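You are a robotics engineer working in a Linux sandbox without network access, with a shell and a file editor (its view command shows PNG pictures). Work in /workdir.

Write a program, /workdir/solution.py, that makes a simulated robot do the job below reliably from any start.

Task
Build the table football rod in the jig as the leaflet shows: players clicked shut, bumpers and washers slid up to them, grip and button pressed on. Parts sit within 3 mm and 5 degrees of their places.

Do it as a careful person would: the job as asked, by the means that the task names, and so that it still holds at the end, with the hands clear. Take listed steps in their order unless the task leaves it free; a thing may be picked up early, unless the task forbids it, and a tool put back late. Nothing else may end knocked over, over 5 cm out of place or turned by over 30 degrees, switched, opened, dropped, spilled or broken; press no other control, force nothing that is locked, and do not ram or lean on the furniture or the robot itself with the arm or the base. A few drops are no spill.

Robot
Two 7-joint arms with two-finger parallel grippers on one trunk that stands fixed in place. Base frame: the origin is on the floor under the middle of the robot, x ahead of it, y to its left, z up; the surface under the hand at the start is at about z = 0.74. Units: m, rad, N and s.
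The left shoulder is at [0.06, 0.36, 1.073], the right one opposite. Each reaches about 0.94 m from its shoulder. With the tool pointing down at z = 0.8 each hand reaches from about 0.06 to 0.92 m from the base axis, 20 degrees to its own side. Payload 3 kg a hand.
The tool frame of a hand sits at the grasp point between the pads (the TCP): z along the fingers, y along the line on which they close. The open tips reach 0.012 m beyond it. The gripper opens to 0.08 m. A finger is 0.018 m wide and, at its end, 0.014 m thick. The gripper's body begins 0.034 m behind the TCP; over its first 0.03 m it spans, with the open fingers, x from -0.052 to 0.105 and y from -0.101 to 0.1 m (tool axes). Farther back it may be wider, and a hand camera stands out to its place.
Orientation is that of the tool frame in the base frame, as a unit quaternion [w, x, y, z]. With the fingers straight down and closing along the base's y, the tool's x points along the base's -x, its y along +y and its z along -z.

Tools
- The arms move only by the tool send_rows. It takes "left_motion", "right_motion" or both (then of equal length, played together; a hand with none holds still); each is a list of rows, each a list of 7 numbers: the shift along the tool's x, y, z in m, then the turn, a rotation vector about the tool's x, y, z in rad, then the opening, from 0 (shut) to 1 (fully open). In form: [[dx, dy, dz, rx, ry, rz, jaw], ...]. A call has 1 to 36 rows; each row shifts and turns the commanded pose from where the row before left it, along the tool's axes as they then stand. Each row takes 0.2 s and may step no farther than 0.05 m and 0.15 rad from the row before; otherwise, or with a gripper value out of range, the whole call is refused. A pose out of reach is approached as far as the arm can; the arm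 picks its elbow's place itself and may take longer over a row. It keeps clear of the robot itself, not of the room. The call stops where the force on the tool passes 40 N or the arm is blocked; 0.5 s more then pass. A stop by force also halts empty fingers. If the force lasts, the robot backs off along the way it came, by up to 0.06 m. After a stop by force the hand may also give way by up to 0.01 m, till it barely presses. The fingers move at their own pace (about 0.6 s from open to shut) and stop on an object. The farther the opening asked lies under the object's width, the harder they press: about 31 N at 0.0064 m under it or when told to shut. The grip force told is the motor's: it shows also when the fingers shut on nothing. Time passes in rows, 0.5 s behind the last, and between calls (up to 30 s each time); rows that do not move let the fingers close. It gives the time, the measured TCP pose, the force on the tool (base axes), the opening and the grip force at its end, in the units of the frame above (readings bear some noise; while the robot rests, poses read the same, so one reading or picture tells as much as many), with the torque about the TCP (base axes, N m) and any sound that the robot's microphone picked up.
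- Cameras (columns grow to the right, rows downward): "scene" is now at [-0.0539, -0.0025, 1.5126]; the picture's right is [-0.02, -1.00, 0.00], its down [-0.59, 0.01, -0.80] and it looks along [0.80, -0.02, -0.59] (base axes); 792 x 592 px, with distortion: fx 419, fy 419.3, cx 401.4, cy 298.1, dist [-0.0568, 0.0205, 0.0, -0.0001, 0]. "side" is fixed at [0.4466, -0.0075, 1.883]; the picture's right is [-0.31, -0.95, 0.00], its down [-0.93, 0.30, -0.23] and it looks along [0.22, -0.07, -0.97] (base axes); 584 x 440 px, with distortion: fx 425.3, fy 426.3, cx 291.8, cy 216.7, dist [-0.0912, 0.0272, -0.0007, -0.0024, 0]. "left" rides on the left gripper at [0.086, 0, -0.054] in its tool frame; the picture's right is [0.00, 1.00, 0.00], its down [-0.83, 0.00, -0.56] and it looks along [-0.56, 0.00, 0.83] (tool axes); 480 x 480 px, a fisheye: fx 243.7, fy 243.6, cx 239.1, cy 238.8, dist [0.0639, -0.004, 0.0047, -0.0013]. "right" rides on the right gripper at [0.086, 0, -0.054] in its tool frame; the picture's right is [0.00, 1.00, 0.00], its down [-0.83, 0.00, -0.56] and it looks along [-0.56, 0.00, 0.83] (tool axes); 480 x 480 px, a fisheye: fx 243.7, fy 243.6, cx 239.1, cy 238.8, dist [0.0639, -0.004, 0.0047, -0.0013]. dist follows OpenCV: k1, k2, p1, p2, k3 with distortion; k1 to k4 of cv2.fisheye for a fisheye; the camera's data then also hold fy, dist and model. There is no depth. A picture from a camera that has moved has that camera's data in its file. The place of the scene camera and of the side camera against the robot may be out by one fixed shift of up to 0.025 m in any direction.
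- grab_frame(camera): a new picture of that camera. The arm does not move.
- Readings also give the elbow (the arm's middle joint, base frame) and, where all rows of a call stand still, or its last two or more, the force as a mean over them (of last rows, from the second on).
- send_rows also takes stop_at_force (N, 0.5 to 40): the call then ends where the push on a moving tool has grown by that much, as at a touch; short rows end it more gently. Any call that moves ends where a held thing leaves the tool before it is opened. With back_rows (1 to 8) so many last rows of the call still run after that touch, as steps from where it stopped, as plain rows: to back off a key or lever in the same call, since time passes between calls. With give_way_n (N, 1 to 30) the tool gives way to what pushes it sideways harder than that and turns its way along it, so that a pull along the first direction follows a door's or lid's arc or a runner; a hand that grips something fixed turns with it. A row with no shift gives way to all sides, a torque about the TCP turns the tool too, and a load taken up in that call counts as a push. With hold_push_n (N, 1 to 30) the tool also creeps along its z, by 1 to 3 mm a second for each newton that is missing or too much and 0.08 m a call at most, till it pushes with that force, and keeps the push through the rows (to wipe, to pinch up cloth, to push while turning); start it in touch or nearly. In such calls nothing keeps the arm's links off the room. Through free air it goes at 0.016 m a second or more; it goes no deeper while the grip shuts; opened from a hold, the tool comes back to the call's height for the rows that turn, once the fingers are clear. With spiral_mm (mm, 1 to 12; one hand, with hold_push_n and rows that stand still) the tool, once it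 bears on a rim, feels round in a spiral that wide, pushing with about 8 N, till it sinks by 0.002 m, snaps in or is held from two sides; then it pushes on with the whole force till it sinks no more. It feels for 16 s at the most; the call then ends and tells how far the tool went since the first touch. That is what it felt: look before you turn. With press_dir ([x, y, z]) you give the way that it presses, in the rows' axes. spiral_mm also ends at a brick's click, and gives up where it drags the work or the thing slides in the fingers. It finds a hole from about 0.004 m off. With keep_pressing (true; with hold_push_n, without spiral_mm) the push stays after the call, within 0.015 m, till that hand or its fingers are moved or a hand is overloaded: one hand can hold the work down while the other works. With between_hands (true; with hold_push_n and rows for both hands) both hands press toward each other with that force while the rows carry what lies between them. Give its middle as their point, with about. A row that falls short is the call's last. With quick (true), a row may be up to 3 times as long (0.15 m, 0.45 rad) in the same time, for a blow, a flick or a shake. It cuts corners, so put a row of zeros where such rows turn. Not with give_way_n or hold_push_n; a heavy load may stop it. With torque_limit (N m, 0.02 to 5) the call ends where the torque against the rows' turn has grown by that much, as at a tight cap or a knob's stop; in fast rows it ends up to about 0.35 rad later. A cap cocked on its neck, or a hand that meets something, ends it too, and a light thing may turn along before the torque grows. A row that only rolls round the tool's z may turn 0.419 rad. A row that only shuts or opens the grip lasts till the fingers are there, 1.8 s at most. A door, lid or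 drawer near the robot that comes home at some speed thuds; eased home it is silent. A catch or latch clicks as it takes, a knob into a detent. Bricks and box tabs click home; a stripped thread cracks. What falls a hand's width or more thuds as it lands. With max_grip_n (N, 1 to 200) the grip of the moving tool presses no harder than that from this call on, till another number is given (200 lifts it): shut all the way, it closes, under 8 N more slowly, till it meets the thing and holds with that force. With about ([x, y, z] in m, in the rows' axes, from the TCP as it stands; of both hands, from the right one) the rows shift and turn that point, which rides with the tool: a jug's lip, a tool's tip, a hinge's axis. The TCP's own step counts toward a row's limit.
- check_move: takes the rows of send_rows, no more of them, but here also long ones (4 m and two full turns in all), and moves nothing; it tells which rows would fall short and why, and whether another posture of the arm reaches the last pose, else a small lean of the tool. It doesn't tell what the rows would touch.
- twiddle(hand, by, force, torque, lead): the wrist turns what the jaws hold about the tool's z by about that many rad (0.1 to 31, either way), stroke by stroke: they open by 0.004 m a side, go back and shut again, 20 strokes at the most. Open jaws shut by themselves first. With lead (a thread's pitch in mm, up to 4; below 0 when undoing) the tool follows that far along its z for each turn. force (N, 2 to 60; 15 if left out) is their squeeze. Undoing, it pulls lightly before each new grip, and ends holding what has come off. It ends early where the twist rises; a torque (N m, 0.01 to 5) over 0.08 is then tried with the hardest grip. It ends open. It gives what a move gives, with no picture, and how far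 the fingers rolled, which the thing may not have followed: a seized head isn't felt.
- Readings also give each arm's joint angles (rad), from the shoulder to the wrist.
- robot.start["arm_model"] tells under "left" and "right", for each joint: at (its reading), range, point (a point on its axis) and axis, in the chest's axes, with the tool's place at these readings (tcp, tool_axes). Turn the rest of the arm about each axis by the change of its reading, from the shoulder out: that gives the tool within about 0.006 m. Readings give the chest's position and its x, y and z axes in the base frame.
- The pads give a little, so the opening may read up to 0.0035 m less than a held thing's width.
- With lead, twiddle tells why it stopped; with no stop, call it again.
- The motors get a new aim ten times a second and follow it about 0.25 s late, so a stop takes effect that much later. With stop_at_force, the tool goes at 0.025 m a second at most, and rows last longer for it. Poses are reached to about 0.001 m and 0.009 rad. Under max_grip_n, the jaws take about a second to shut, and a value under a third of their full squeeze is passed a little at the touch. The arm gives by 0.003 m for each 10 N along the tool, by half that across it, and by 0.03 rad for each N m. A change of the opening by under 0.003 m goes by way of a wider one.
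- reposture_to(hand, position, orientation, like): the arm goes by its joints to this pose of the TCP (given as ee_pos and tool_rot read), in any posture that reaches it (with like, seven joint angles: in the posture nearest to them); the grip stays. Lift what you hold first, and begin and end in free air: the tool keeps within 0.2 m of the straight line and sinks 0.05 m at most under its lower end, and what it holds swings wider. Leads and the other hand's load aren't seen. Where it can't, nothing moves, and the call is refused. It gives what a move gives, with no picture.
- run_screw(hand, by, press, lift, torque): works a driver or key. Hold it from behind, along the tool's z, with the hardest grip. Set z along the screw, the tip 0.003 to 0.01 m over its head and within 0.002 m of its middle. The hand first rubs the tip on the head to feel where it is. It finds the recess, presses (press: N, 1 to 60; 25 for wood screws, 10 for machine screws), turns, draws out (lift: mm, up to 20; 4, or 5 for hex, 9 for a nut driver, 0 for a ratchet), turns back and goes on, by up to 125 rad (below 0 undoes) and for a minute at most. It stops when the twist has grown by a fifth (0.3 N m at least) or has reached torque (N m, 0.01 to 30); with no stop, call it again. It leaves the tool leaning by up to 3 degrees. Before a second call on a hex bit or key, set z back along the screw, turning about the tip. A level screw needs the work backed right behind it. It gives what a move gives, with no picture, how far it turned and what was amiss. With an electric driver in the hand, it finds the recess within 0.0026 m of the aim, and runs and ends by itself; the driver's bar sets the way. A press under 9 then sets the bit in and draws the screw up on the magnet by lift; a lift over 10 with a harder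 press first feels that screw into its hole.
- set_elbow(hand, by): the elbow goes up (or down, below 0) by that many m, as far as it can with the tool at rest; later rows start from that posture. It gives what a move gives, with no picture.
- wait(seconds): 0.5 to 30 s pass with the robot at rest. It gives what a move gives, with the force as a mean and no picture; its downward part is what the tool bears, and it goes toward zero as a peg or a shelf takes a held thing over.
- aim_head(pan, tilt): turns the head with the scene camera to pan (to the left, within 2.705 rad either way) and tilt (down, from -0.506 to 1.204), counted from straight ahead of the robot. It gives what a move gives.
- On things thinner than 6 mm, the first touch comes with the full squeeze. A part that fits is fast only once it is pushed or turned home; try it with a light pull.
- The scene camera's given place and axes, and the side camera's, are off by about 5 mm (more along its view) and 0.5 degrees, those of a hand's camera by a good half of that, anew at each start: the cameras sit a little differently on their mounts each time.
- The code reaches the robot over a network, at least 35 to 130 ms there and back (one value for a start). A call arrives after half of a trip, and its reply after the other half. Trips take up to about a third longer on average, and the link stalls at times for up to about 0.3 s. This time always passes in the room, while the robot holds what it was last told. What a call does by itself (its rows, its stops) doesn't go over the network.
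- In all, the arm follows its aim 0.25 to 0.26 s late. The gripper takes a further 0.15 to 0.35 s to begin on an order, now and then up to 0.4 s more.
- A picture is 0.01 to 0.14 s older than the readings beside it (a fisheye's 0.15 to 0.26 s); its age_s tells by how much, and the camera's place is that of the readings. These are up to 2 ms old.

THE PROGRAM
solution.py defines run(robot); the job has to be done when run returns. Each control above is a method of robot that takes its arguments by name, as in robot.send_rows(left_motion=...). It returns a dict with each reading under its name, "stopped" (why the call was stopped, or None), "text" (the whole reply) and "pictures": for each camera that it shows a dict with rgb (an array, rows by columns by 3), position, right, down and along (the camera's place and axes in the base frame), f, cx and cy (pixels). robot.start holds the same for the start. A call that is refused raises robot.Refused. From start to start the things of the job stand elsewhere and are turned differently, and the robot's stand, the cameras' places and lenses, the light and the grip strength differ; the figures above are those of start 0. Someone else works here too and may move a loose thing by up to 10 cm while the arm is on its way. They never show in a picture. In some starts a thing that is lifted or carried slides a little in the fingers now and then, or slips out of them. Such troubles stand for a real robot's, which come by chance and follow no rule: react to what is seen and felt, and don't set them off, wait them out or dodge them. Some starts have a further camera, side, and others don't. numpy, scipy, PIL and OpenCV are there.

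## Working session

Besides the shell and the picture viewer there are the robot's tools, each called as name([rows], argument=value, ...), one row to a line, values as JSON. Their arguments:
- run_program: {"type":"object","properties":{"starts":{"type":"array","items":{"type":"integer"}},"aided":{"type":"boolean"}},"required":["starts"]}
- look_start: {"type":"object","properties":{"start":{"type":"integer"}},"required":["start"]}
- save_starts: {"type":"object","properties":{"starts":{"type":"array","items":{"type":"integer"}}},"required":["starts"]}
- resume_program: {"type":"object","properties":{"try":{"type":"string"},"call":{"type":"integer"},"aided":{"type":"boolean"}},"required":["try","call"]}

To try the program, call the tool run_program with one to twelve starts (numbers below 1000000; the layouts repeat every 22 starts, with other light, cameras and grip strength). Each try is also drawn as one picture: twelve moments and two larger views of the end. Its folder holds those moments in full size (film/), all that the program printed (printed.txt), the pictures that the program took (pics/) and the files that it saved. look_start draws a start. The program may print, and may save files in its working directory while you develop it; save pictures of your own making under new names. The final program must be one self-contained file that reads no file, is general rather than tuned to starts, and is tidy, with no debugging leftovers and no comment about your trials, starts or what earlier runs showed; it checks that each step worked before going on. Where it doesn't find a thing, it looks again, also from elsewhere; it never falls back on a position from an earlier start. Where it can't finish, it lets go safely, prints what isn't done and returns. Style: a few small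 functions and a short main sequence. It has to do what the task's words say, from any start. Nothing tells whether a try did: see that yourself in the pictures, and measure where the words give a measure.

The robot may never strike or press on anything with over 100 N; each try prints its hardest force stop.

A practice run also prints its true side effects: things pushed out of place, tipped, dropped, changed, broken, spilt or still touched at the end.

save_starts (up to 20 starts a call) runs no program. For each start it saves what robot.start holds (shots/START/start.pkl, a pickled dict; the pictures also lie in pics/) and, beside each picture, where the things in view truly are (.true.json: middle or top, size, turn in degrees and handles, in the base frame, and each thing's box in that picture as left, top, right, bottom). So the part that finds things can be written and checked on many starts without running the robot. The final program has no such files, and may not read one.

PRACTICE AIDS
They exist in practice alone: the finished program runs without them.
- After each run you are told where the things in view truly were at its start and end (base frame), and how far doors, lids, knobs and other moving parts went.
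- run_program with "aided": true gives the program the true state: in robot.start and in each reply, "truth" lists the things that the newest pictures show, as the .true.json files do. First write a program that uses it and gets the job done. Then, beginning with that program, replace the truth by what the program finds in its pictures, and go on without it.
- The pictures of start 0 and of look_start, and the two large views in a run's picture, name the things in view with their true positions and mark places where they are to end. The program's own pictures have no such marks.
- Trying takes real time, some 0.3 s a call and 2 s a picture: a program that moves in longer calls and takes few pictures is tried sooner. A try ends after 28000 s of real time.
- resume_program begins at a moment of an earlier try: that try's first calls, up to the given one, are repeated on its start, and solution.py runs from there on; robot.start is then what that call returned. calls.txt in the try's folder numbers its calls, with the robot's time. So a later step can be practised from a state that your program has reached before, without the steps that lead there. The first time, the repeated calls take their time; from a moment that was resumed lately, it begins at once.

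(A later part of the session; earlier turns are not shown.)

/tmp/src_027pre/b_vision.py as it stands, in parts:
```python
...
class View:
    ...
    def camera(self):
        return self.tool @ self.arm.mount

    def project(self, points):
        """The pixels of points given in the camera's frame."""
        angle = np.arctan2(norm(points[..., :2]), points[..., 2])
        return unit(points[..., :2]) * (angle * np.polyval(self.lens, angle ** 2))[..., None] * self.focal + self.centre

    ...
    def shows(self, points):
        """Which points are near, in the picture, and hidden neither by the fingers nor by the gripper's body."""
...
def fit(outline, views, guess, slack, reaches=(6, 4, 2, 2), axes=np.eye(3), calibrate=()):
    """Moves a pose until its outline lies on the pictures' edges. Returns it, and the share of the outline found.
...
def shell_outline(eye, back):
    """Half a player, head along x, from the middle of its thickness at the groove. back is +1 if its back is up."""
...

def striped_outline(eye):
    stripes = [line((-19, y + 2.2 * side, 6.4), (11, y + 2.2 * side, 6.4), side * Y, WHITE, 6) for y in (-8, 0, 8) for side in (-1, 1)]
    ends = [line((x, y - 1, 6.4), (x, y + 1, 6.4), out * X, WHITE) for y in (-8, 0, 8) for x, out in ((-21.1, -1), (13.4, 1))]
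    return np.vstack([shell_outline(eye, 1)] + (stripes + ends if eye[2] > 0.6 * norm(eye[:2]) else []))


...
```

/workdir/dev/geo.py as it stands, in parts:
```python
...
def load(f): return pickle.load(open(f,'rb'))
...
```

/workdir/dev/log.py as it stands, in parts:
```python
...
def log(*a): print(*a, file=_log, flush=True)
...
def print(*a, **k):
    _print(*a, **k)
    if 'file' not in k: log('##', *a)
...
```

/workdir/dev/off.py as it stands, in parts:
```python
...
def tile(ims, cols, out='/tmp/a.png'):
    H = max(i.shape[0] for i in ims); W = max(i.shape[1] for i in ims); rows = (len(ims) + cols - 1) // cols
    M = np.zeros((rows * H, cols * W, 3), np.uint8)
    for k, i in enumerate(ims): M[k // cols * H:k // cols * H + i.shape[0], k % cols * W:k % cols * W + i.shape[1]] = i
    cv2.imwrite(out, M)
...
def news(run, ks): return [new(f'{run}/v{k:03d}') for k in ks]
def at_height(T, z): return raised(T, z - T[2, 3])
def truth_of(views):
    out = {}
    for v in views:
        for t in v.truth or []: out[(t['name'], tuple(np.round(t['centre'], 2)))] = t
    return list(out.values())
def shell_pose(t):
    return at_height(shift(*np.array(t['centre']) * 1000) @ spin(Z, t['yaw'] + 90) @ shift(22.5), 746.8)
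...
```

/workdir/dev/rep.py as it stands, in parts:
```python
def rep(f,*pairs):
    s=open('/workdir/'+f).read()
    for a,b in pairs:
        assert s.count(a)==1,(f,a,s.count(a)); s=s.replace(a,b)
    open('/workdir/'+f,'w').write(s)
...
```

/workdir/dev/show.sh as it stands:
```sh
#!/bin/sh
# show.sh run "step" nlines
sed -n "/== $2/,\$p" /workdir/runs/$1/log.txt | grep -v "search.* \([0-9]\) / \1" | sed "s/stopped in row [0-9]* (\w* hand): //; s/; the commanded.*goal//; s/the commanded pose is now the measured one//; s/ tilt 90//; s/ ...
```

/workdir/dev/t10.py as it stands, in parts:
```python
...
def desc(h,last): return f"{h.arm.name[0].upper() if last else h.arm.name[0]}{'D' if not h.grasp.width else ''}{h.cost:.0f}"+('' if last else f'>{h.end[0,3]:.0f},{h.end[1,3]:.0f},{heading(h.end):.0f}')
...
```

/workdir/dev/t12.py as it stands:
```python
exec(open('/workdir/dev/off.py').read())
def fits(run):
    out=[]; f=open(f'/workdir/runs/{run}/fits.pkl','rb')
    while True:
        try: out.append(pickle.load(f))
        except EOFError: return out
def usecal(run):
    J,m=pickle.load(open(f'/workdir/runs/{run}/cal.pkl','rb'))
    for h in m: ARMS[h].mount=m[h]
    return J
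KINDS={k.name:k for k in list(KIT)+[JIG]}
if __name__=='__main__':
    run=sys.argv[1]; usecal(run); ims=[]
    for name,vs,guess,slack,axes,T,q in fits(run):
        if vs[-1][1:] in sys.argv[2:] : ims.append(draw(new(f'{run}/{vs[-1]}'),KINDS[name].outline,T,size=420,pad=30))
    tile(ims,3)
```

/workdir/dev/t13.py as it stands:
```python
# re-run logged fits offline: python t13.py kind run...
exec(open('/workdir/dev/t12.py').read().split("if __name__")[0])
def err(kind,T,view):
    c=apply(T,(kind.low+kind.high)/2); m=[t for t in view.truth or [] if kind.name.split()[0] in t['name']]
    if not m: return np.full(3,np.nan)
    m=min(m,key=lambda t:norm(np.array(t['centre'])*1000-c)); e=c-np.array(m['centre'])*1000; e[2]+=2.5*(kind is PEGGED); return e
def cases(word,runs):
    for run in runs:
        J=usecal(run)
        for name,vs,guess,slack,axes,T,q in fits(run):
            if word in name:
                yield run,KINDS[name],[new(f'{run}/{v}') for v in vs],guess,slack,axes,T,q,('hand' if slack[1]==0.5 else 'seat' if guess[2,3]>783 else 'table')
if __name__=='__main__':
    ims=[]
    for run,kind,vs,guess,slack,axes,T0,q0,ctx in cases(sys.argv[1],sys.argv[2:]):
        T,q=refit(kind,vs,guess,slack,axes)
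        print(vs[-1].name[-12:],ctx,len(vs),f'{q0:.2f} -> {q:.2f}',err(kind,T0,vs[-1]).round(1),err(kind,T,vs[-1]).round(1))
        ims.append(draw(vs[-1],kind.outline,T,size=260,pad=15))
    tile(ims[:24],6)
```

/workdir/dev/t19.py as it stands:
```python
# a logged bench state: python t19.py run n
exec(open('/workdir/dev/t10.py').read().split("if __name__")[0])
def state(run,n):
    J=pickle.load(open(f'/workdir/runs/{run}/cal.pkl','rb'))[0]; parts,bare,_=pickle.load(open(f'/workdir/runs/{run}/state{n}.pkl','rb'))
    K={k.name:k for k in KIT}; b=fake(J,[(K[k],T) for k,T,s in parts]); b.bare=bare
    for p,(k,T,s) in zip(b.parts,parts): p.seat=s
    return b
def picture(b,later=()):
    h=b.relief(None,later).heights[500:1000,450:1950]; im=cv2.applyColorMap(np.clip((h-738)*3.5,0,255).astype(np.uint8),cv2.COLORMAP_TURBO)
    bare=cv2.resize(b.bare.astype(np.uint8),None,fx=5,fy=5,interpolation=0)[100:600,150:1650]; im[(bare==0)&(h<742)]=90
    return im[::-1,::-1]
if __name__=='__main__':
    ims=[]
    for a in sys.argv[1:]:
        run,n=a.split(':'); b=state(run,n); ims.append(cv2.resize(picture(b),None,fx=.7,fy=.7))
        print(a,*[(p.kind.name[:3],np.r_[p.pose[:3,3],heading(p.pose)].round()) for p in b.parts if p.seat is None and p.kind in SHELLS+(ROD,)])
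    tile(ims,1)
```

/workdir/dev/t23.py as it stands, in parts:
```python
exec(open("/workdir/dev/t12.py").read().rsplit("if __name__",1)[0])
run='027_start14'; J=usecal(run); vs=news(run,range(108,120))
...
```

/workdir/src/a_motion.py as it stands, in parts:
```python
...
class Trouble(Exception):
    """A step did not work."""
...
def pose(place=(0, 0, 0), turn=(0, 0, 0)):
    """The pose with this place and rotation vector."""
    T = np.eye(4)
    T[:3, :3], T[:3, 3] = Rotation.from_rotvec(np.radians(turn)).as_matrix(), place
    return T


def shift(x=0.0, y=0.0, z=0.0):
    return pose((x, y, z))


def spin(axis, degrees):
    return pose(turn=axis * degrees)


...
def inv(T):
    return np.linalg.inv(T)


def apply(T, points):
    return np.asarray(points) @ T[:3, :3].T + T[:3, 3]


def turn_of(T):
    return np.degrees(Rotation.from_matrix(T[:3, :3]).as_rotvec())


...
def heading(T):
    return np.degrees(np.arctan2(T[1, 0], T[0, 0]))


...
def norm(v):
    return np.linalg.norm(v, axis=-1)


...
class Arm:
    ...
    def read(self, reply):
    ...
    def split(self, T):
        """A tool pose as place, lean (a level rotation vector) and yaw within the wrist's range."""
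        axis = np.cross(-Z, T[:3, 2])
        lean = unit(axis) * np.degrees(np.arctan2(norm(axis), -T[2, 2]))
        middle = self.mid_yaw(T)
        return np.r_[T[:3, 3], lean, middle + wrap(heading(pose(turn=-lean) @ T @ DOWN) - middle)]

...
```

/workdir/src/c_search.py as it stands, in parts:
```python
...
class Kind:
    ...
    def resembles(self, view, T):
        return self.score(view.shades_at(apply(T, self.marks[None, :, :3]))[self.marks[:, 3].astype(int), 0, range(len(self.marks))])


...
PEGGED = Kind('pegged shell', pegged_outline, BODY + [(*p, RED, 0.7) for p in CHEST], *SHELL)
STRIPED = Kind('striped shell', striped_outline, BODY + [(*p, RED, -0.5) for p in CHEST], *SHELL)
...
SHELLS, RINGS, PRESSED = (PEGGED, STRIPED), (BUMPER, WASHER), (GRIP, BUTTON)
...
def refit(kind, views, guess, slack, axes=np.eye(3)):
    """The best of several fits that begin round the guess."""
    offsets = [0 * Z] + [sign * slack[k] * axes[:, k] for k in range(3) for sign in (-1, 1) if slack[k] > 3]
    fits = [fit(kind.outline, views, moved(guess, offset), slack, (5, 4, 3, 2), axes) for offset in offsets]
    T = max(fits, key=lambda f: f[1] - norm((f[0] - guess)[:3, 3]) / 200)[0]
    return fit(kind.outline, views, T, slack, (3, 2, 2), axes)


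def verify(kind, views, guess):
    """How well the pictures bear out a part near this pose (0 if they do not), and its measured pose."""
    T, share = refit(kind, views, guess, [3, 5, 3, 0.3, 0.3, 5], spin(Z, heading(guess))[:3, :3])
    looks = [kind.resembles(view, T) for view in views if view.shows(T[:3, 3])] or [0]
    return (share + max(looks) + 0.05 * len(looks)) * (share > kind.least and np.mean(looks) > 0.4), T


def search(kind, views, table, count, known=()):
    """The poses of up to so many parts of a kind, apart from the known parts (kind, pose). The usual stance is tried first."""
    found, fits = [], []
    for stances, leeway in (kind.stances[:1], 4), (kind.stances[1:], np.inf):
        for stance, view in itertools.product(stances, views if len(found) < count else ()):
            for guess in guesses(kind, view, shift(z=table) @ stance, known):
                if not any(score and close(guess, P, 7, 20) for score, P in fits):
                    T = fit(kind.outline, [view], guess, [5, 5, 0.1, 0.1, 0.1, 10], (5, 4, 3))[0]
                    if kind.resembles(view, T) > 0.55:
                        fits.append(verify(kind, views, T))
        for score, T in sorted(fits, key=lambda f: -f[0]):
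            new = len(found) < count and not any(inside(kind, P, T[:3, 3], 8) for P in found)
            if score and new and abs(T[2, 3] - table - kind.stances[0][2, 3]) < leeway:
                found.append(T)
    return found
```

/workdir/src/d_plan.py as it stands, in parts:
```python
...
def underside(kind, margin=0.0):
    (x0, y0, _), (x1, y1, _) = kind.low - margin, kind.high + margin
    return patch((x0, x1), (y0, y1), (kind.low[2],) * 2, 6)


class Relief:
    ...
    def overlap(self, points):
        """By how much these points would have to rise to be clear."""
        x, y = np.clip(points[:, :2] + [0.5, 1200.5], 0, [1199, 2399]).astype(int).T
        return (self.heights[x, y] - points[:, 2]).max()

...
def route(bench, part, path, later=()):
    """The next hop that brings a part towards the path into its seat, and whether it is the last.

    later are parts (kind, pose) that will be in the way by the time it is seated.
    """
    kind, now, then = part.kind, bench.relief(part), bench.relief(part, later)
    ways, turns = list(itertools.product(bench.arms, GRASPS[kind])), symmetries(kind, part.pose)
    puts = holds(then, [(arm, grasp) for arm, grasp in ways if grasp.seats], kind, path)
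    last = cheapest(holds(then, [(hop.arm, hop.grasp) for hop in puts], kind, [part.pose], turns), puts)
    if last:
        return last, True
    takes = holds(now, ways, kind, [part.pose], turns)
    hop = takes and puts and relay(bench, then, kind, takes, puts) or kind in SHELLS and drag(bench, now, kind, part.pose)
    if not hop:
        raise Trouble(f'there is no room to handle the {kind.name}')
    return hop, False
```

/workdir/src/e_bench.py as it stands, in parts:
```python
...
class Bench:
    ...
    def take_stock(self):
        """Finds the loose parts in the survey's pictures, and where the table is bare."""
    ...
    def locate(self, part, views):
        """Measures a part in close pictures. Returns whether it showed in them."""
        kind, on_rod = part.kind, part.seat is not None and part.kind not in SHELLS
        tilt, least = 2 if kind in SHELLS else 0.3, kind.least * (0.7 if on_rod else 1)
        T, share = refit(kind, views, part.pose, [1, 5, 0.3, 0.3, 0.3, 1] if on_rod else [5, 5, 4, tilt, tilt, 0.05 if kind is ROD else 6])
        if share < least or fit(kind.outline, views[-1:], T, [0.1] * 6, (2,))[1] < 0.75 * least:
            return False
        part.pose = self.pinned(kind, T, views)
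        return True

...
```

```bash
cd /workdir; cat > dev/t28.py <<'EOF'
# where dropped things landed
import pickle,glob,sys,re,numpy as np
for d in sorted(glob.glob(f'/workdir/runs/{sys.argv[1]}_*')):
    L=open(d+'/log.txt').read().split('\n')
    V=[pickle.load(open(f,'rb'))['truth'] or [] for f in sorted(glob.glob(d+'/v*.pkl'))]
    def truth(a,b): return {(t['name'],tuple(np.round(t['centre'],2))):t for v in V[a:b] for t in v}
    for i,l in enumerate(L):
        if 'inject drop' in l or 'left the tool' in l and l.startswith('   c'):
            st=next(x for x in L[i:] if x.startswith('  state')).strip(); names=pickle.load(open(f'{d}/{st}.pkl','rb'))[2]
            k=max(int(m) for x in L[:i] for m in re.findall(r"'v(\d+)'",x))+1
            old=list(truth(0,k).values()); out=[]
            for t in truth(k,k+4).values():
                if min([np.linalg.norm(np.subtract(t['centre'],o['centre'])) for o in old if o['name']==t['name']]+[1])>0.004: out.append((t['name'][:6],(np.array(t['centre'])*1000).round().astype(int).tolist(),t.get('yaw'),t.get('tilt')))
            print(d[18:],st,f'v{k}',l[15:80],*out)
EOF
python3 dev/t28.py 029; python3 dev/t28.py 025
```

```text
start0 state0 v16 pegged shell row 9 of 17 right [ 783.7 -266.2  844.4] ('pegged', [731, -234, 763], 50.0, 163)
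start0 state5 v95 [ 800.5 -229.5  786.6] w0.0 F [-0.3 -0.3  0.2] {} stopped in row 
start2 state0 v18 pegged shell row 5 of 25 left [664.5 201.3 780.7] ('pegged', [674, 226, 749], 152.0, 0)
start2 state1 v54 striped shell row 2 of 17 right [ 800.3 -461.1  779.4] ('stripe', [819, -458, 747], -12.0, 0)
start2 state2 v60 striped shell row 0 of 15 right [ 801.5 -460.5  780.9]
start2 state3 v73 rod row 5 of 8 left [804.9 153.6 822.5] ('steel ', [895, -135, 765], -164.0, 87) ('pegged', [828, 130, 755], -1.0, 9)
start3 state0 v21 pegged shell row 5 of 22 left [730.5 164.9 783.9] ('pegged', [758, 166, 754], 14.0, 8)
start4 state0 v21 pegged shell row 0 of 12 left [723.4 169.2 780.1]
start4 state1 v48 rod row 0 of 8 left [843.2 166.6 821.5] ('steel ', [905, -125, 777], -2.0, 90)
start4 state2 v62 striped shell row 6 of 19 right [ 700.  -356.9  819. ] ('stripe', [661, -380, 760], -148.0, 10)
start4 state3 v81 striped shell row 0 of 6 right [ 664.5 -401.3  786.6] ('stripe', [661, -380, 756], -124.0, 12)
start5 state0 v16 pegged shell row 21 of 35 right [ 756.9 -197.7  834.8] ('pegged', [724, -185, 763], -69.0, 0)
start5 state1 v30 pegged shell row 2 of 14 right [ 714.7 -457.5  797.8] ('stripe', [664, -540, 746], -133.0, 0)
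start7 state0 v16 pegged shell row 6 of 9 left [634.7 119.3 781.8] ('pegged', [625, 120, 749], -89.0, 0)
start7 state1 v51 rod row 2 of 8 left [828.8 111.1 821.9]
start7 state3 v80 striped shell row 26 of 32 right [ 708.7 -479.4  813.9] ('stripe', [703, -480, 746], -89.0, 0)
start7 state4 v90 striped shell row 1 of 20 right [ 714.4 -410.6  831.8]
start40 state1 v41 [795.3  80.6 818.1] w0.0 F [-0.7 -2.3  1.2] {} stopped in row 8 ( ('pegged', [787, 187, 749], -105.0, 0)
```

View /workdir/runs/029_start4/film.png

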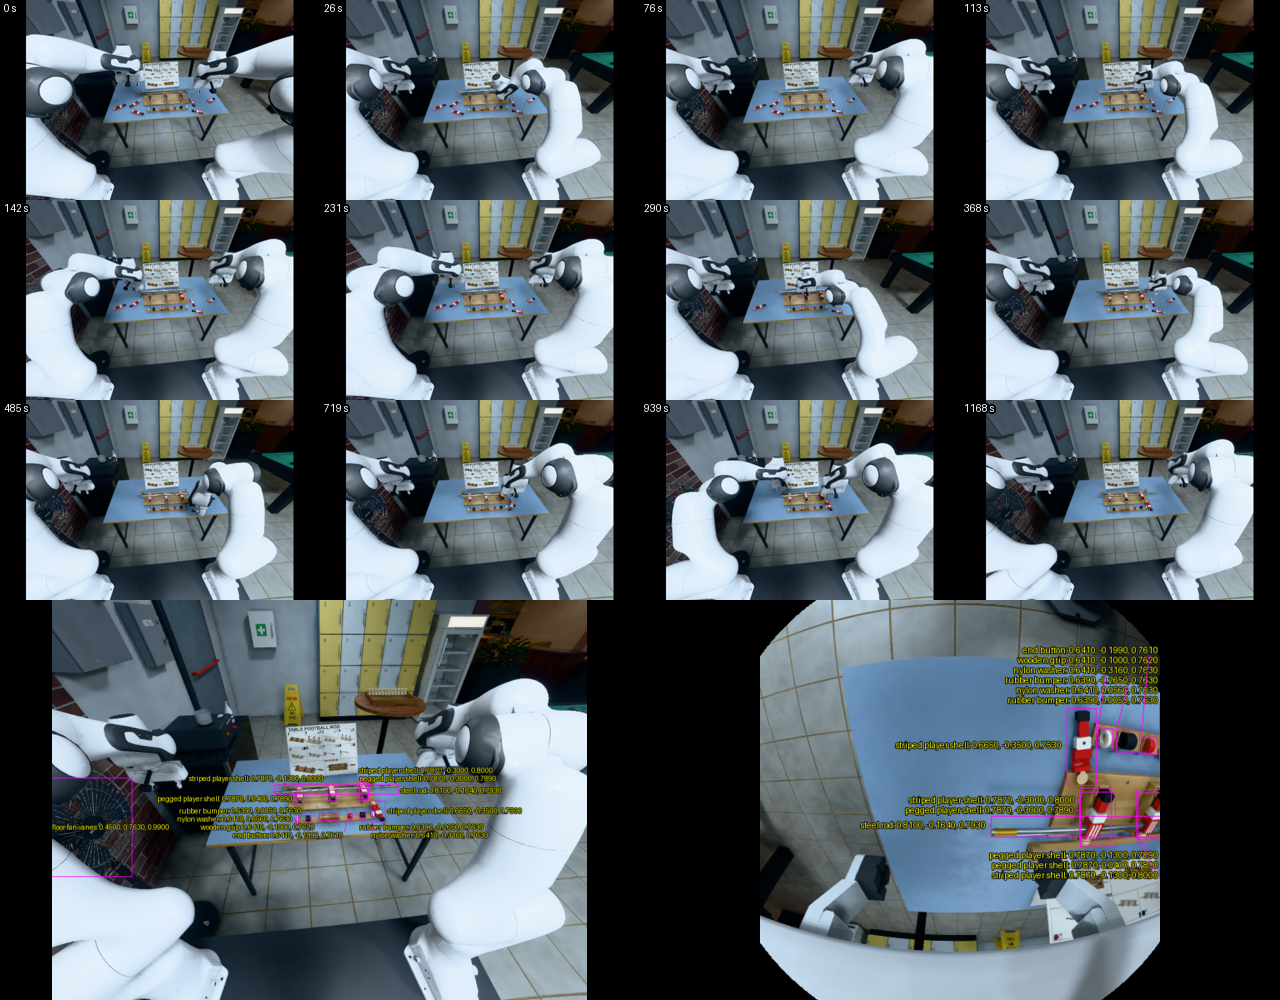

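```bash
cd /workdir && cat > dev/t29.py <<'EOF'
exec(open("/workdir/dev/t12.py").read().rsplit("if __name__",1)[0])
def crop(v,p,r=75,size=240):
    uv=v.project(apply(inv(v.camera),np.array([p],float)))[0]; h=r/norm(v.camera[:3,3]-p)*243
    im=cv2.getRectSubPix(v.rgb[:,:,::-1].clip(0,255).astype(np.uint8),(int(2*h),)*2,tuple(map(float,uv))); im=cv2.resize(im,(size,size),interpolation=cv2.INTER_CUBIC)
    cv2.putText(im,v.name[4:],(2,12),0,.45,(255,255,255),1); return im
if __name__=='__main__':
    ims=[]
    for run,k,p in ('029_start0',16,(731,-234,763)),('029_start3',21,(758,166,754)),('029_start5',16,(724,-185,763)),('029_start4',110,(665,-350,753)):
        usecal(run); vs=[v for v in news(run,range(k,k+12)) if v.shows(np.array(p,float))]
        ims+=[crop(v,np.array(p,float)) for v in (vs*5)[:5]]
    tile(ims,5)
EOF
python3 dev/t29.py; sh dev/show.sh 029_start4 "middle striped" 100 160 | grep -v creep | head -50;  sh dev/show.sh 029_start2 "rod" 30 160 | grep -v creep
```

```text
== middle striped shell (call 299, real 1507s) [13 48 -12 76 10 59 -1] [-20 17 2 107 0 56 -19]
 fit stripe [v079] q0.72 [743.1 -405.6 747. ] d [0.4 -0.4 -0.6 -0.4 -0. 0. ] err [0.1 0.1 1. ] -0.3 tilt 0
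 fit stripe [v079, v080] q0.64 [743.3 -405.7 747.1] d [0.6 -0.1 -0.5 -0.8 -0.5 0.2] err [0.3 -0. 1. ] -0.2 tilt 0
 hop right via cost 14.2 open 44 [704. -406. 757. 0. -24. 0. 1.] -> [666. -400. 757. 0. -24. 0. 0.]
## inject drop striped shell row 0 of 6 right [664.5 -401.3 786.6]
## middle striped shell: injected drop
 state3
 search stripe v081 4 1 / 2 [679. -396. 751. -36.]
 search stripe v081 12 1 / 2 [745. -407. 748. 1.]
 fit stripe [v093] q0.78 [746.3 -407.1 747.3] d [1.1 0. -0.4 -0.1 -0.4 -0. ] err [0.3 0.5 1.1] -0.1 tilt 0
 fit stripe [v093, v094] q0.65 [746.6 -407.3 747. ] d [0.8 -0.2 -0.6 -1.1 -0.8 0.2] err [0.6 0.3 0.7] 0.1 tilt 0
 hop right via cost 14.4 open 44 [707. -408. 757. 0. -24. 0. 1.] -> [706. -440. 757. 0. -24. 0. 0.]
 fit stripe [v095] q0.45 [746.2 -436.9 777. ] d [-0.4 0.5 -0.6 -0. 0.1 0.5] err [-0.8 -0.1 0.1] -0.4 tilt 0
 c354 t744 r [707. -440.8 756.9] w27.3 F [-0.3 0.4 0.1] {stop_a: 5} STOP 
 c355 t745 r [707. -440.7 756.9] w27.3 F [0. -0.1 0.8] {stop_a: 5} STOP 
 gap 0.1
 fit stripe [v096] q0.80 [746.1 -440.2 746.8] d [0.5 0.4 -0.8 -0. -0.1 0.4] err [0.1 0.6 0.8] -0.4 tilt 0
 fit stripe [v096, v097] q0.79 [746. -440.3 747.2] d [0.3 -0.1 -0.4 -0.5 0.1 0. ] err [-0. 0.5 1.2] -0.4 tilt 0
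 hop right last cost 0.0 open 50 [726. -440. 754. -0. -0. 0. 1.] -> [790. -130. 807. -0. 0. 0. -0.]
 fit stripe [v098] q0.70 [809.4 -128.7 830.2] d [0.6 0.1 -0.5 -0. -0.7 -0.2] err [0.4 0.4 -0.1] -0.3 tilt 0
 c379 t778 r [790.6 -130.2 809.2] w33.3 F [0.5 0.2 0.6] {stop_a: 5} STOP snap
 c380 t779 r [791. -130.1 809.2] w33.3 F [-0.5 0. -0.2] {stop_a: 5} STOP 
 gap -0.3
 fit stripe [v099, v100] q0.85 [810.7 -129.9 799.1] d [0.8 0. -1.5 -0.5 -0.5 0. ] err [0.7 0.1 -1.1] -0.0 tilt 0
== left striped shell (call 385, real 1964s) [20 54 -4 65 4 61 16] [-21 16 3 108 -1 55 -18]
## left striped shell: no striped shell is to be seen
 state4
 search stripe v101 4 0 / 1
 search stripe v101 12 0 / 1
## left striped shell: no striped shell is to be seen
 state5
 search stripe v113 4 0 / 1
 search stripe v113 12 0 / 1
## left striped shell: no striped shell is to be seen
 state6
 search stripe v125 4 0 / 1
 search stripe v125 12 0 / 1
## left striped shell: no striped shell is to be seen
 state7
 search stripe v137 4 0 / 1
 search stripe v137 12 0 / 1
## left striped shell: no striped shell is to be seen
 state8
 search stripe v149 4 0 / 1
 search stripe v149 12 0 / 1
## left striped shell: no striped shell is to be seen
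 state9
== parking (call 492, real 2956s) [14 12 -11 123 3 45 2] [-11 50 46 76 -37 69 -112]
## Not done: left striped shell
== rod (call 306, real 853s) [-12 46 2 96 -2 38 -9] [11 19 -33 107 12 57 -27]
 fit rod [v071] q0.96 [905.3 -440.5 778.1] d [1.1 -0.7 0.4 -0.1 -0. -0. ] err [0.1 -0.5 0.8] 
 fit rod [v071, v072] q0.97 [905.1 -440. 777.1] d [-0.2 0.2 -0.5 0.2 0. -0. ] err [0. -0. 1.4] 
 hop right last cost 2.0 open 50 [632. -416. 754. 0. -0. 0. 20.] -> [791. -130. 807. -0. 0. 0. 180.]
## inject drop rod row 5 of 8 left [804.9 153.6 822.5]
## rod: injected drop
 state3
 c326 t620 r [905.1 -415.2 782.9] w14.5 F [0.6 -0.2 -1.2] {stop_a: 5} STOP 
 c328 t622 r [905.2 -415.2 782.4] w14.5 F [0.4 0.2 1.3] {stop_a: 5} STOP 
 c329 t623 r [905.1 -415.2 782.5] w14.5 F [1. 0.7 -2.7] {stop_a: 5} STOP 
 gap 3.3
 fit rod [v077] q0.76 [907.7 -443.5 778.7] d [-3.3 1.7 1.1 -0.1 0. 0. ] err [12.5 1.5 13.3] tilt 87
 fit rod [v077, v078] q0.66 [907.7 -444. 779.9] d [-0.2 -1.1 2.3 -0.4 0. 0. ] err [12.4 1. 12.9] tilt 87
 hop right last cost 2.0 open 50 [632. -416. 754. 0. -0. 0. 20.] -> [791. -130. 807. -0. 0. 0. 180.]
## rod: the fingers did not close on the rod
 state4
 fit rod [v087] q0.78 [907.9 -443.8 779. ] d [0.3 0.3 1.4 -0.1 0. 0. ] err [13.7 1.2 14.6] tilt 87
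 fit rod [v087, v088] q0.66 [907.7 -444. 779.6] d [-0.4 -1. 2. -0.4 0. 0. ] err [13.4 1. 13.7] tilt 87
 hop right last cost 2.0 open 50 [632. -416. 754. 0. -0. 0. 20.] -> [791. -130. 807. -0. 0. 0. 180.]
## rod: the fingers did not close on the rod
 state5
 fit rod [v093] q0.80 [907.9 -443.2 778.6] d [-3.7 2.8 1. -0.1 0. 0. ] err [12.7 1.8 14.1] tilt 87
 fit rod [v093, v094] q0.67 [907.8 -443.3 778.8] d [-0.2 -0.7 1.2 -0.3 0. 0. ] err [12.5 1.7 13.1] tilt 87
```

View /tmp/a.png

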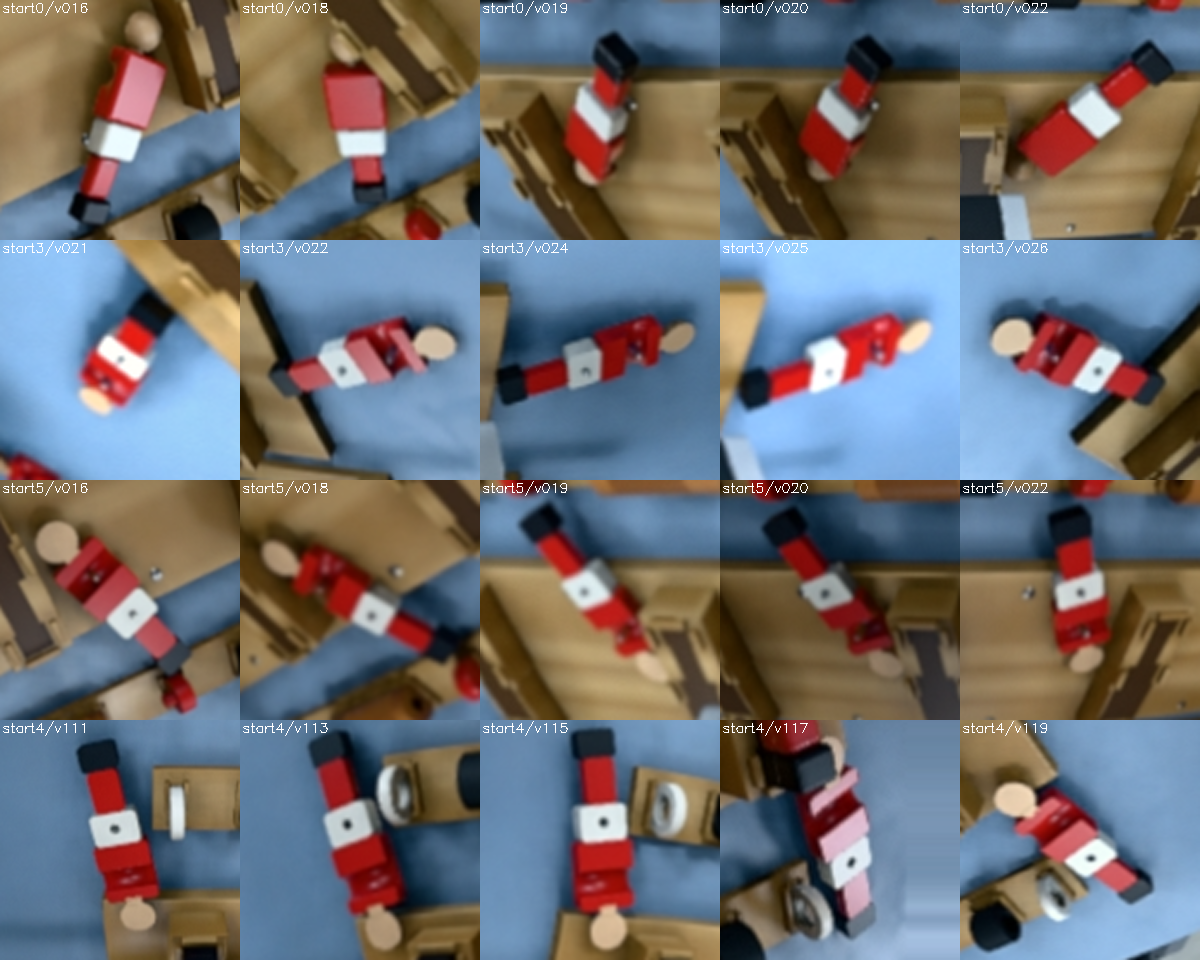

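```bash
cd /workdir && cat > /tmp/e.py <<'EOF'
exec(open('dev/rep.py').read())
rep('src/b_vision.py',
('''def striped_outline(eye):
    stripes =''','''def stripes_outline(eye):
    """The stripes on the shirt, unless they are seen at too flat an angle."""
    stripes ='''),
('''    return np.vstack([shell_outline(eye, 1)] + (stripes + ends if eye[2] > 0.6 * norm(eye[:2]) else []))
''','''    return np.vstack(stripes + ends)[:None if eye[2] > 0.6 * norm(eye[:2]) else 0]


def striped_outline(eye):
    return np.vstack([shell_outline(eye, 1), stripes_outline(eye)])
'''))
EOF
python3 /tmp/e.py; cat > dev/t30.py <<'EOF'
# share of stripe edges on both kinds of shell, in survey views and close views
exec(open('/workdir/dev/t13.py').read().split("if __name__=='__main__':\n    ims")[0])
from multiprocessing import Pool
def one(run):
    J=usecal(run); views=news(run,range(4)); out=[]
    for t in truth_of(views):
        if 'shell' in t['name']:
            T=verify(PEGGED,views,shell_pose(t))[1]
            out.append(('survey',t['name'][:6],fit(stripes_outline,views,T,[1]*6,(2,2))[1],run))
    for r,kind,vs,guess,slack,axes,T0,q0,ctx in cases('shell',[run]):
        if ctx!='hand' and q0>0.6: out.append((ctx+str(len(vs)),kind.name[:6],fit(stripes_outline,vs,T0,[1]*6,(2,2))[1],vs[-1].name))
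    return out
with Pool(2) as P: R=sum(P.map(one,[d[14:] for d in sorted(glob.glob('/workdir/runs/025_*')+glob.glob('/workdir/runs/028_*'))],1),[])
for key in sorted({r[:2] for r in R}):
    s=np.array([r[2] for r in R if r[:2]==key]); print(key,len(s),np.percentile(s,[0,5,25,50,75,95,100]))
EOF
OMP_NUM_THREADS=1 python3 dev/t30.py
```

```text
('seat2', 'pegged') 51 [0.   0.01 0.02 0.04 0.07 0.12 0.13]
('seat2', 'stripe') 48 [0.57 0.67 0.77 0.82 0.94 1.   1.  ]
('survey', 'pegged') 51 [0.   0.03 0.04 0.06 0.07 0.1  0.24]
('survey', 'stripe') 51 [0.38 0.54 0.91 0.98 1.   1.   1.  ]
('table1', 'pegged') 79 [0.   0.   0.02 0.1  0.12 0.19 0.19]
('table1', 'stripe') 79 [1. 1. 1. 1. 1. 1. 1.]
('table2', 'pegged') 79 [0.   0.01 0.05 0.1  0.13 0.15 0.17]
('table2', 'stripe') 78 [0.67 0.95 1.   1.   1.   1.   1.  ]
```

```bash
cd /workdir && cat > /tmp/e.py <<'EOF'
exec(open('dev/rep.py').read())
rep('src/c_search.py',
('''def verify(kind, views, guess):
    """How well the pictures bear out a part near this pose (0 if they do not), and its measured pose."""
    T, share = refit(kind, views, guess, [3, 5, 3, 0.3, 0.3, 5], spin(Z, heading(guess))[:3, :3])
    looks = [kind.resembles(view, T) for view in views if view.shows(T[:3, 3])] or [0]
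    return (share + max(looks) + 0.05 * len(looks)) * (share > kind.least and np.mean(looks) > 0.4), T
''','''def mistaken(kind, views, T):
    """Whether a shell's shirt shows it to be of the other kind."""
    return kind in SHELLS and (fit(stripes_outline, views, T, [1] * 6, (2, 2))[1] > 0.3) != (kind is STRIPED)


def verify(kind, views, guess, tilt):
    """How well the pictures bear out a part near this pose (0 if they do not), and its measured pose."""
    T, share = refit(kind, views, guess, [3, 5, 3 + tilt / 2, tilt, tilt, 5], spin(Z, heading(guess))[:3, :3])
    looks = [kind.resembles(view, T) for view in views if view.shows(T[:3, 3])] or [0]
    if share <= kind.least or np.mean(looks) <= 0.4 or mistaken(kind, views, T):
        return 0, T
    return share + max(looks) + 0.05 * len(looks), T
'''),
('[3, 5, 3 + tilt / 2, tilt, tilt, 5]','[3, 5, max(3, tilt), tilt, tilt, 5]'),
('''    for stances, leeway in (kind.stances[:1], 4), (kind.stances[1:], np.inf):''','''    for stances, tilt, leeway in (kind.stances[:1], 0.3, 4), (kind.stances[1:], 5 if kind in SHELLS else 0.3, np.inf):'''),
('verify(kind, views, T))','verify(kind, views, T, tilt))'))
rep('src/e_bench.py',
('[1] < 0.75 * least:','[1] < 0.75 * least or mistaken(kind, views, T):'))
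rep('src/d_plan.py',
('''    ways, turns = list(''','''    if kind in SHELLS and then.overlap(apply(path[-1], underside(kind))) > 10:
        raise Trouble(f'something lies in the seat of the {kind.name}')
    ways, turns = list('''))
EOF
python3 /tmp/e.py; cat > dev/t31.py <<'EOF'
# offline search + planning after a drop: run:state:firstview:count
exec(open("/workdir/dev/t19.py").read().rsplit("if __name__",1)[0])
from multiprocessing import Pool
import time
def err(kind,T,truth):
    c=apply(T,(kind.low+kind.high)/2); m=min([t for t in truth if kind.name.split()[0] in t['name']],key=lambda t:norm(np.array(t['centre'])*1000-c))
    return f"{kind.name[:2]}{norm(c+Z*2.5*(kind is PEGGED)-np.array(m['centre'])*1000):.0f}"+(f"(tilt {np.degrees(np.arccos(min(T[2,2],1))):.0f}/{m.get('tilt')})" if kind in SHELLS and (m.get('tilt') or T[2,2]<.9999 or T[2,3]>750) else '')
def one(a):
    run,n,k,c=a.split(':'); J,m=pickle.load(open(f'/workdir/runs/{run}/cal.pkl','rb'))
    for h in m: ARMS[h].mount=m[h]
    b=state(run,n); b.views=news(run,range(int(k),int(k)+int(c))); t=time.time(); b.take_stock(); tr=truth_of(b.views)
    out=f'{a} {len(b.parts)} {time.time()-t:.0f}s '+' '.join(err(p.kind,p.pose,tr) for p in b.parts if p.seat is None and p.kind in SHELLS)
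    for p in b.parts:
        if p.seat is None and p.kind in SHELLS and p.pose[2,3]>749:
            seat=b.jig@shift(0,0 if sum(q.seat is not None and q.kind is p.kind for q in b.parts)<2 else 170,-6.5 if p.kind is PEGGED else 6.5)
            try:
                for _ in range(4):
                    h,last=route(b,p,[seat]); out+=' '+desc(h,last); p.pose=h.end
                    if last: break
            except Trouble as e: out+=' '+str(e)
    return out
with Pool(2) as P: print(*P.map(one,sys.argv[1:],1),sep='\n')
EOF
OMP_NUM_THREADS=1 python3 dev/t31.py 029_start0:0:16:4 029_start3:0:21:4 029_start5:0:16:4 029_start4:2:62:4 029_start4:3:81:4 029_start4:3:81:12 029_start2:3:73:4 029_start4:4:101:4
```

```text
029_start0:0:16:4 13 33s pe1 pe1 pe2(tilt 11/163) st1 st1 st35(tilt 11/0) r13>575,-200,90 R1 R2
029_start3:0:21:4 12 35s pe1 pe1(tilt 8/8) st2 st2 st24(tilt 15/0) R0
029_start5:0:16:4 12 36s pe1 pe1 pe1(tilt 0/0) st1 st14(tilt 8/0) r11>575,-160,90 R1 R0
029_start4:2:62:4 13 19s st2 st2 st24(tilt 10/0) R0
029_start4:3:81:4 12 19s st5(tilt 0/12) r14>675,-400,0 R0
029_start4:3:81:12 12 138s st2
029_start2:3:73:4 13 10s st1 st1 st1
029_start4:4:101:4 12 17s 
```

```bash
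cd /workdir && OMP_NUM_THREADS=1 python3 dev/t31.py 029_start0:0:16:8 029_start3:0:21:8 029_start5:0:16:8 029_start4:2:62:4 029_start4:3:81:4; cat > dev/t32.py <<'EOF'
exec(open("/workdir/dev/t19.py").read().rsplit("if __name__",1)[0])
for run,k,c in ('029_start4',62,4),('029_start4',81,12),('029_start0',16,4):
    J,m=pickle.load(open(f'/workdir/runs/{run}/cal.pkl','rb'))
    for h in m: ARMS[h].mount=m[h]
    vs=news(run,range(k,k+c)); print(run,[v.camera[:3,3].round().tolist() for v in vs[:4]])
    for t in truth_of(vs):
        if 'striped' in t['name'] and t['centre'][2]<.78:
            G=at_height(shell_pose(t),t['centre'][2]*1000)
            for tilt in .3,5:
                T,q=refit(STRIPED,vs,G,[3,5,max(3,tilt),tilt,tilt,5],spin(Z,heading(G))[:3,:3])
                print(' ',t['centre'],t.get('tilt'),tilt,round(q,2),apply(T,(-23,0,0)),turn_of(spin(Z,-heading(T))@T),round(fit(stripes_outline,vs,T,[1]*6,(2,2))[1],2),[round(float(STRIPED.resembles(v,T)),1) for v in vs if v.shows(T[:3,3])])
EOF
python3 dev/t32.py
```

```text
029_start0:0:16:8 13 74s pe0 pe1 pe3(tilt 19/163) st1 st1 st1 r22>575,-200,90 R1
029_start3:0:21:8 13 78s pe1 pe2(tilt 9/8) st1 st2 st1 l7>655,120,0 R1
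029_start5:0:16:8 13 75s pe1 pe1 pe1(tilt 0/0) st1 st0 st1 r11>575,-160,90 R1
029_start4:2:62:4 13 20s st2 st2 st24(tilt 10/0) R0
029_start4:3:81:4 12 21s st5(tilt 0/12) r14>675,-400,0 R0
029_start4 [[614.0, -171.0, 1052.0], [613.0, 500.0, 1053.0], [614.0, -500.0, 1051.0], [612.0, 171.0, 1055.0]]
  [0.72, -0.406, 0.746] 0 0.3 0.73 [ 719.81 -405.67  748.15] [ 0.02 -0.11  0.  ] 0.98 [0.6, 0.7]
  [0.72, -0.406, 0.746] 0 5 0.73 [ 719.83 -405.66  748.1 ] [ 0.22 -0.4   0.  ] 0.98 [0.6, 0.7]
  [0.661, -0.38, 0.76] 10 0.3 0.83 [ 661.15 -378.52  761.04] [-0.29  0.75  0.  ] 0.98 [1.0, 1.0]
  [0.661, -0.38, 0.76] 10 5 0.89 [ 661.   -378.94  760.85] [-9.12  2.72  0.22] 0.99 [1.0, 1.0]
  [0.723, -0.616, 0.746] 0 0.3 0.99 [ 725.55 -616.12  745.24] [-0.1  -0.03 -0.  ] 1.0 [1.0]
  [0.723, -0.616, 0.746] 0 5 0.99 [ 725.27 -615.83  746.23] [-1.83 -0.61 -0.01] 1.0 [1.0]
029_start4 [[620.0, -172.0, 1052.0], [615.0, 501.0, 1053.0], [619.0, -500.0, 1051.0], [615.0, 171.0, 1054.0]]
  [0.723, -0.408, 0.746] 0 0.3 0.71 [ 722.05 -407.46  747.96] [-0.11  0.02  0.  ] 0.93 [0.0, 0.5, 0.8, 0.5]
  [0.723, -0.408, 0.746] 0 5 0.71 [ 722.08 -407.49  747.95] [-0.99  0.1   0.  ] 0.92 [0.0, 0.5, 0.8, 0.5]
  [0.661, -0.38, 0.756] 12 0.3 0.7 [ 661.09 -379.33  755.5 ] [-0.42 -1.9  -0.01] 0.92 [1.0, 1.0, 0.9, 0.8, 1.0]
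  [0.661, -0.38, 0.756] 12 5 0.86 [ 661.07 -379.71  755.88] [-9.78 -6.61 -0.57] 0.97 [1.0, 1.0, 1.0, 1.0]
029_start0 [[822.0, -145.0, 1006.0], [533.0, 330.0, 980.0], [812.0, -463.0, 1005.0], [532.0, 40.0, 981.0]]
  [0.714, -0.464, 0.746] 0 0.3 1.0 [ 713.15 -463.75  745.78] [ 0.1  -0.08  0.  ] 1.0 [1.0]
  [0.714, -0.464, 0.746] 0 5 1.0 [ 713.25 -463.79  746.18] [ 1.65 -1.19  0.02] 1.0 [1.0]
  [0.624, -0.427, 0.746] 0 0.3 0.91 [ 623.84 -426.74  745.94] [ 0.05 -0.09  0.  ] 0.91 [0.9]
  [0.624, -0.427, 0.746] 0 5 0.91 [ 623.66 -426.78  745.75] [ 0.7  -0.58  0.  ] 0.93 [0.9]
  [0.766, -0.668, 0.746] 0 0.3 0.91 [ 765.9  -668.01  745.49] [-0.02  0.13  0.  ] 1.0 [1.0]
  [0.766, -0.668, 0.746] 0 5 0.91 [ 766.16 -666.86  746.92] [-0.35  1.49  0.  ] 1.0 [1.0]
```

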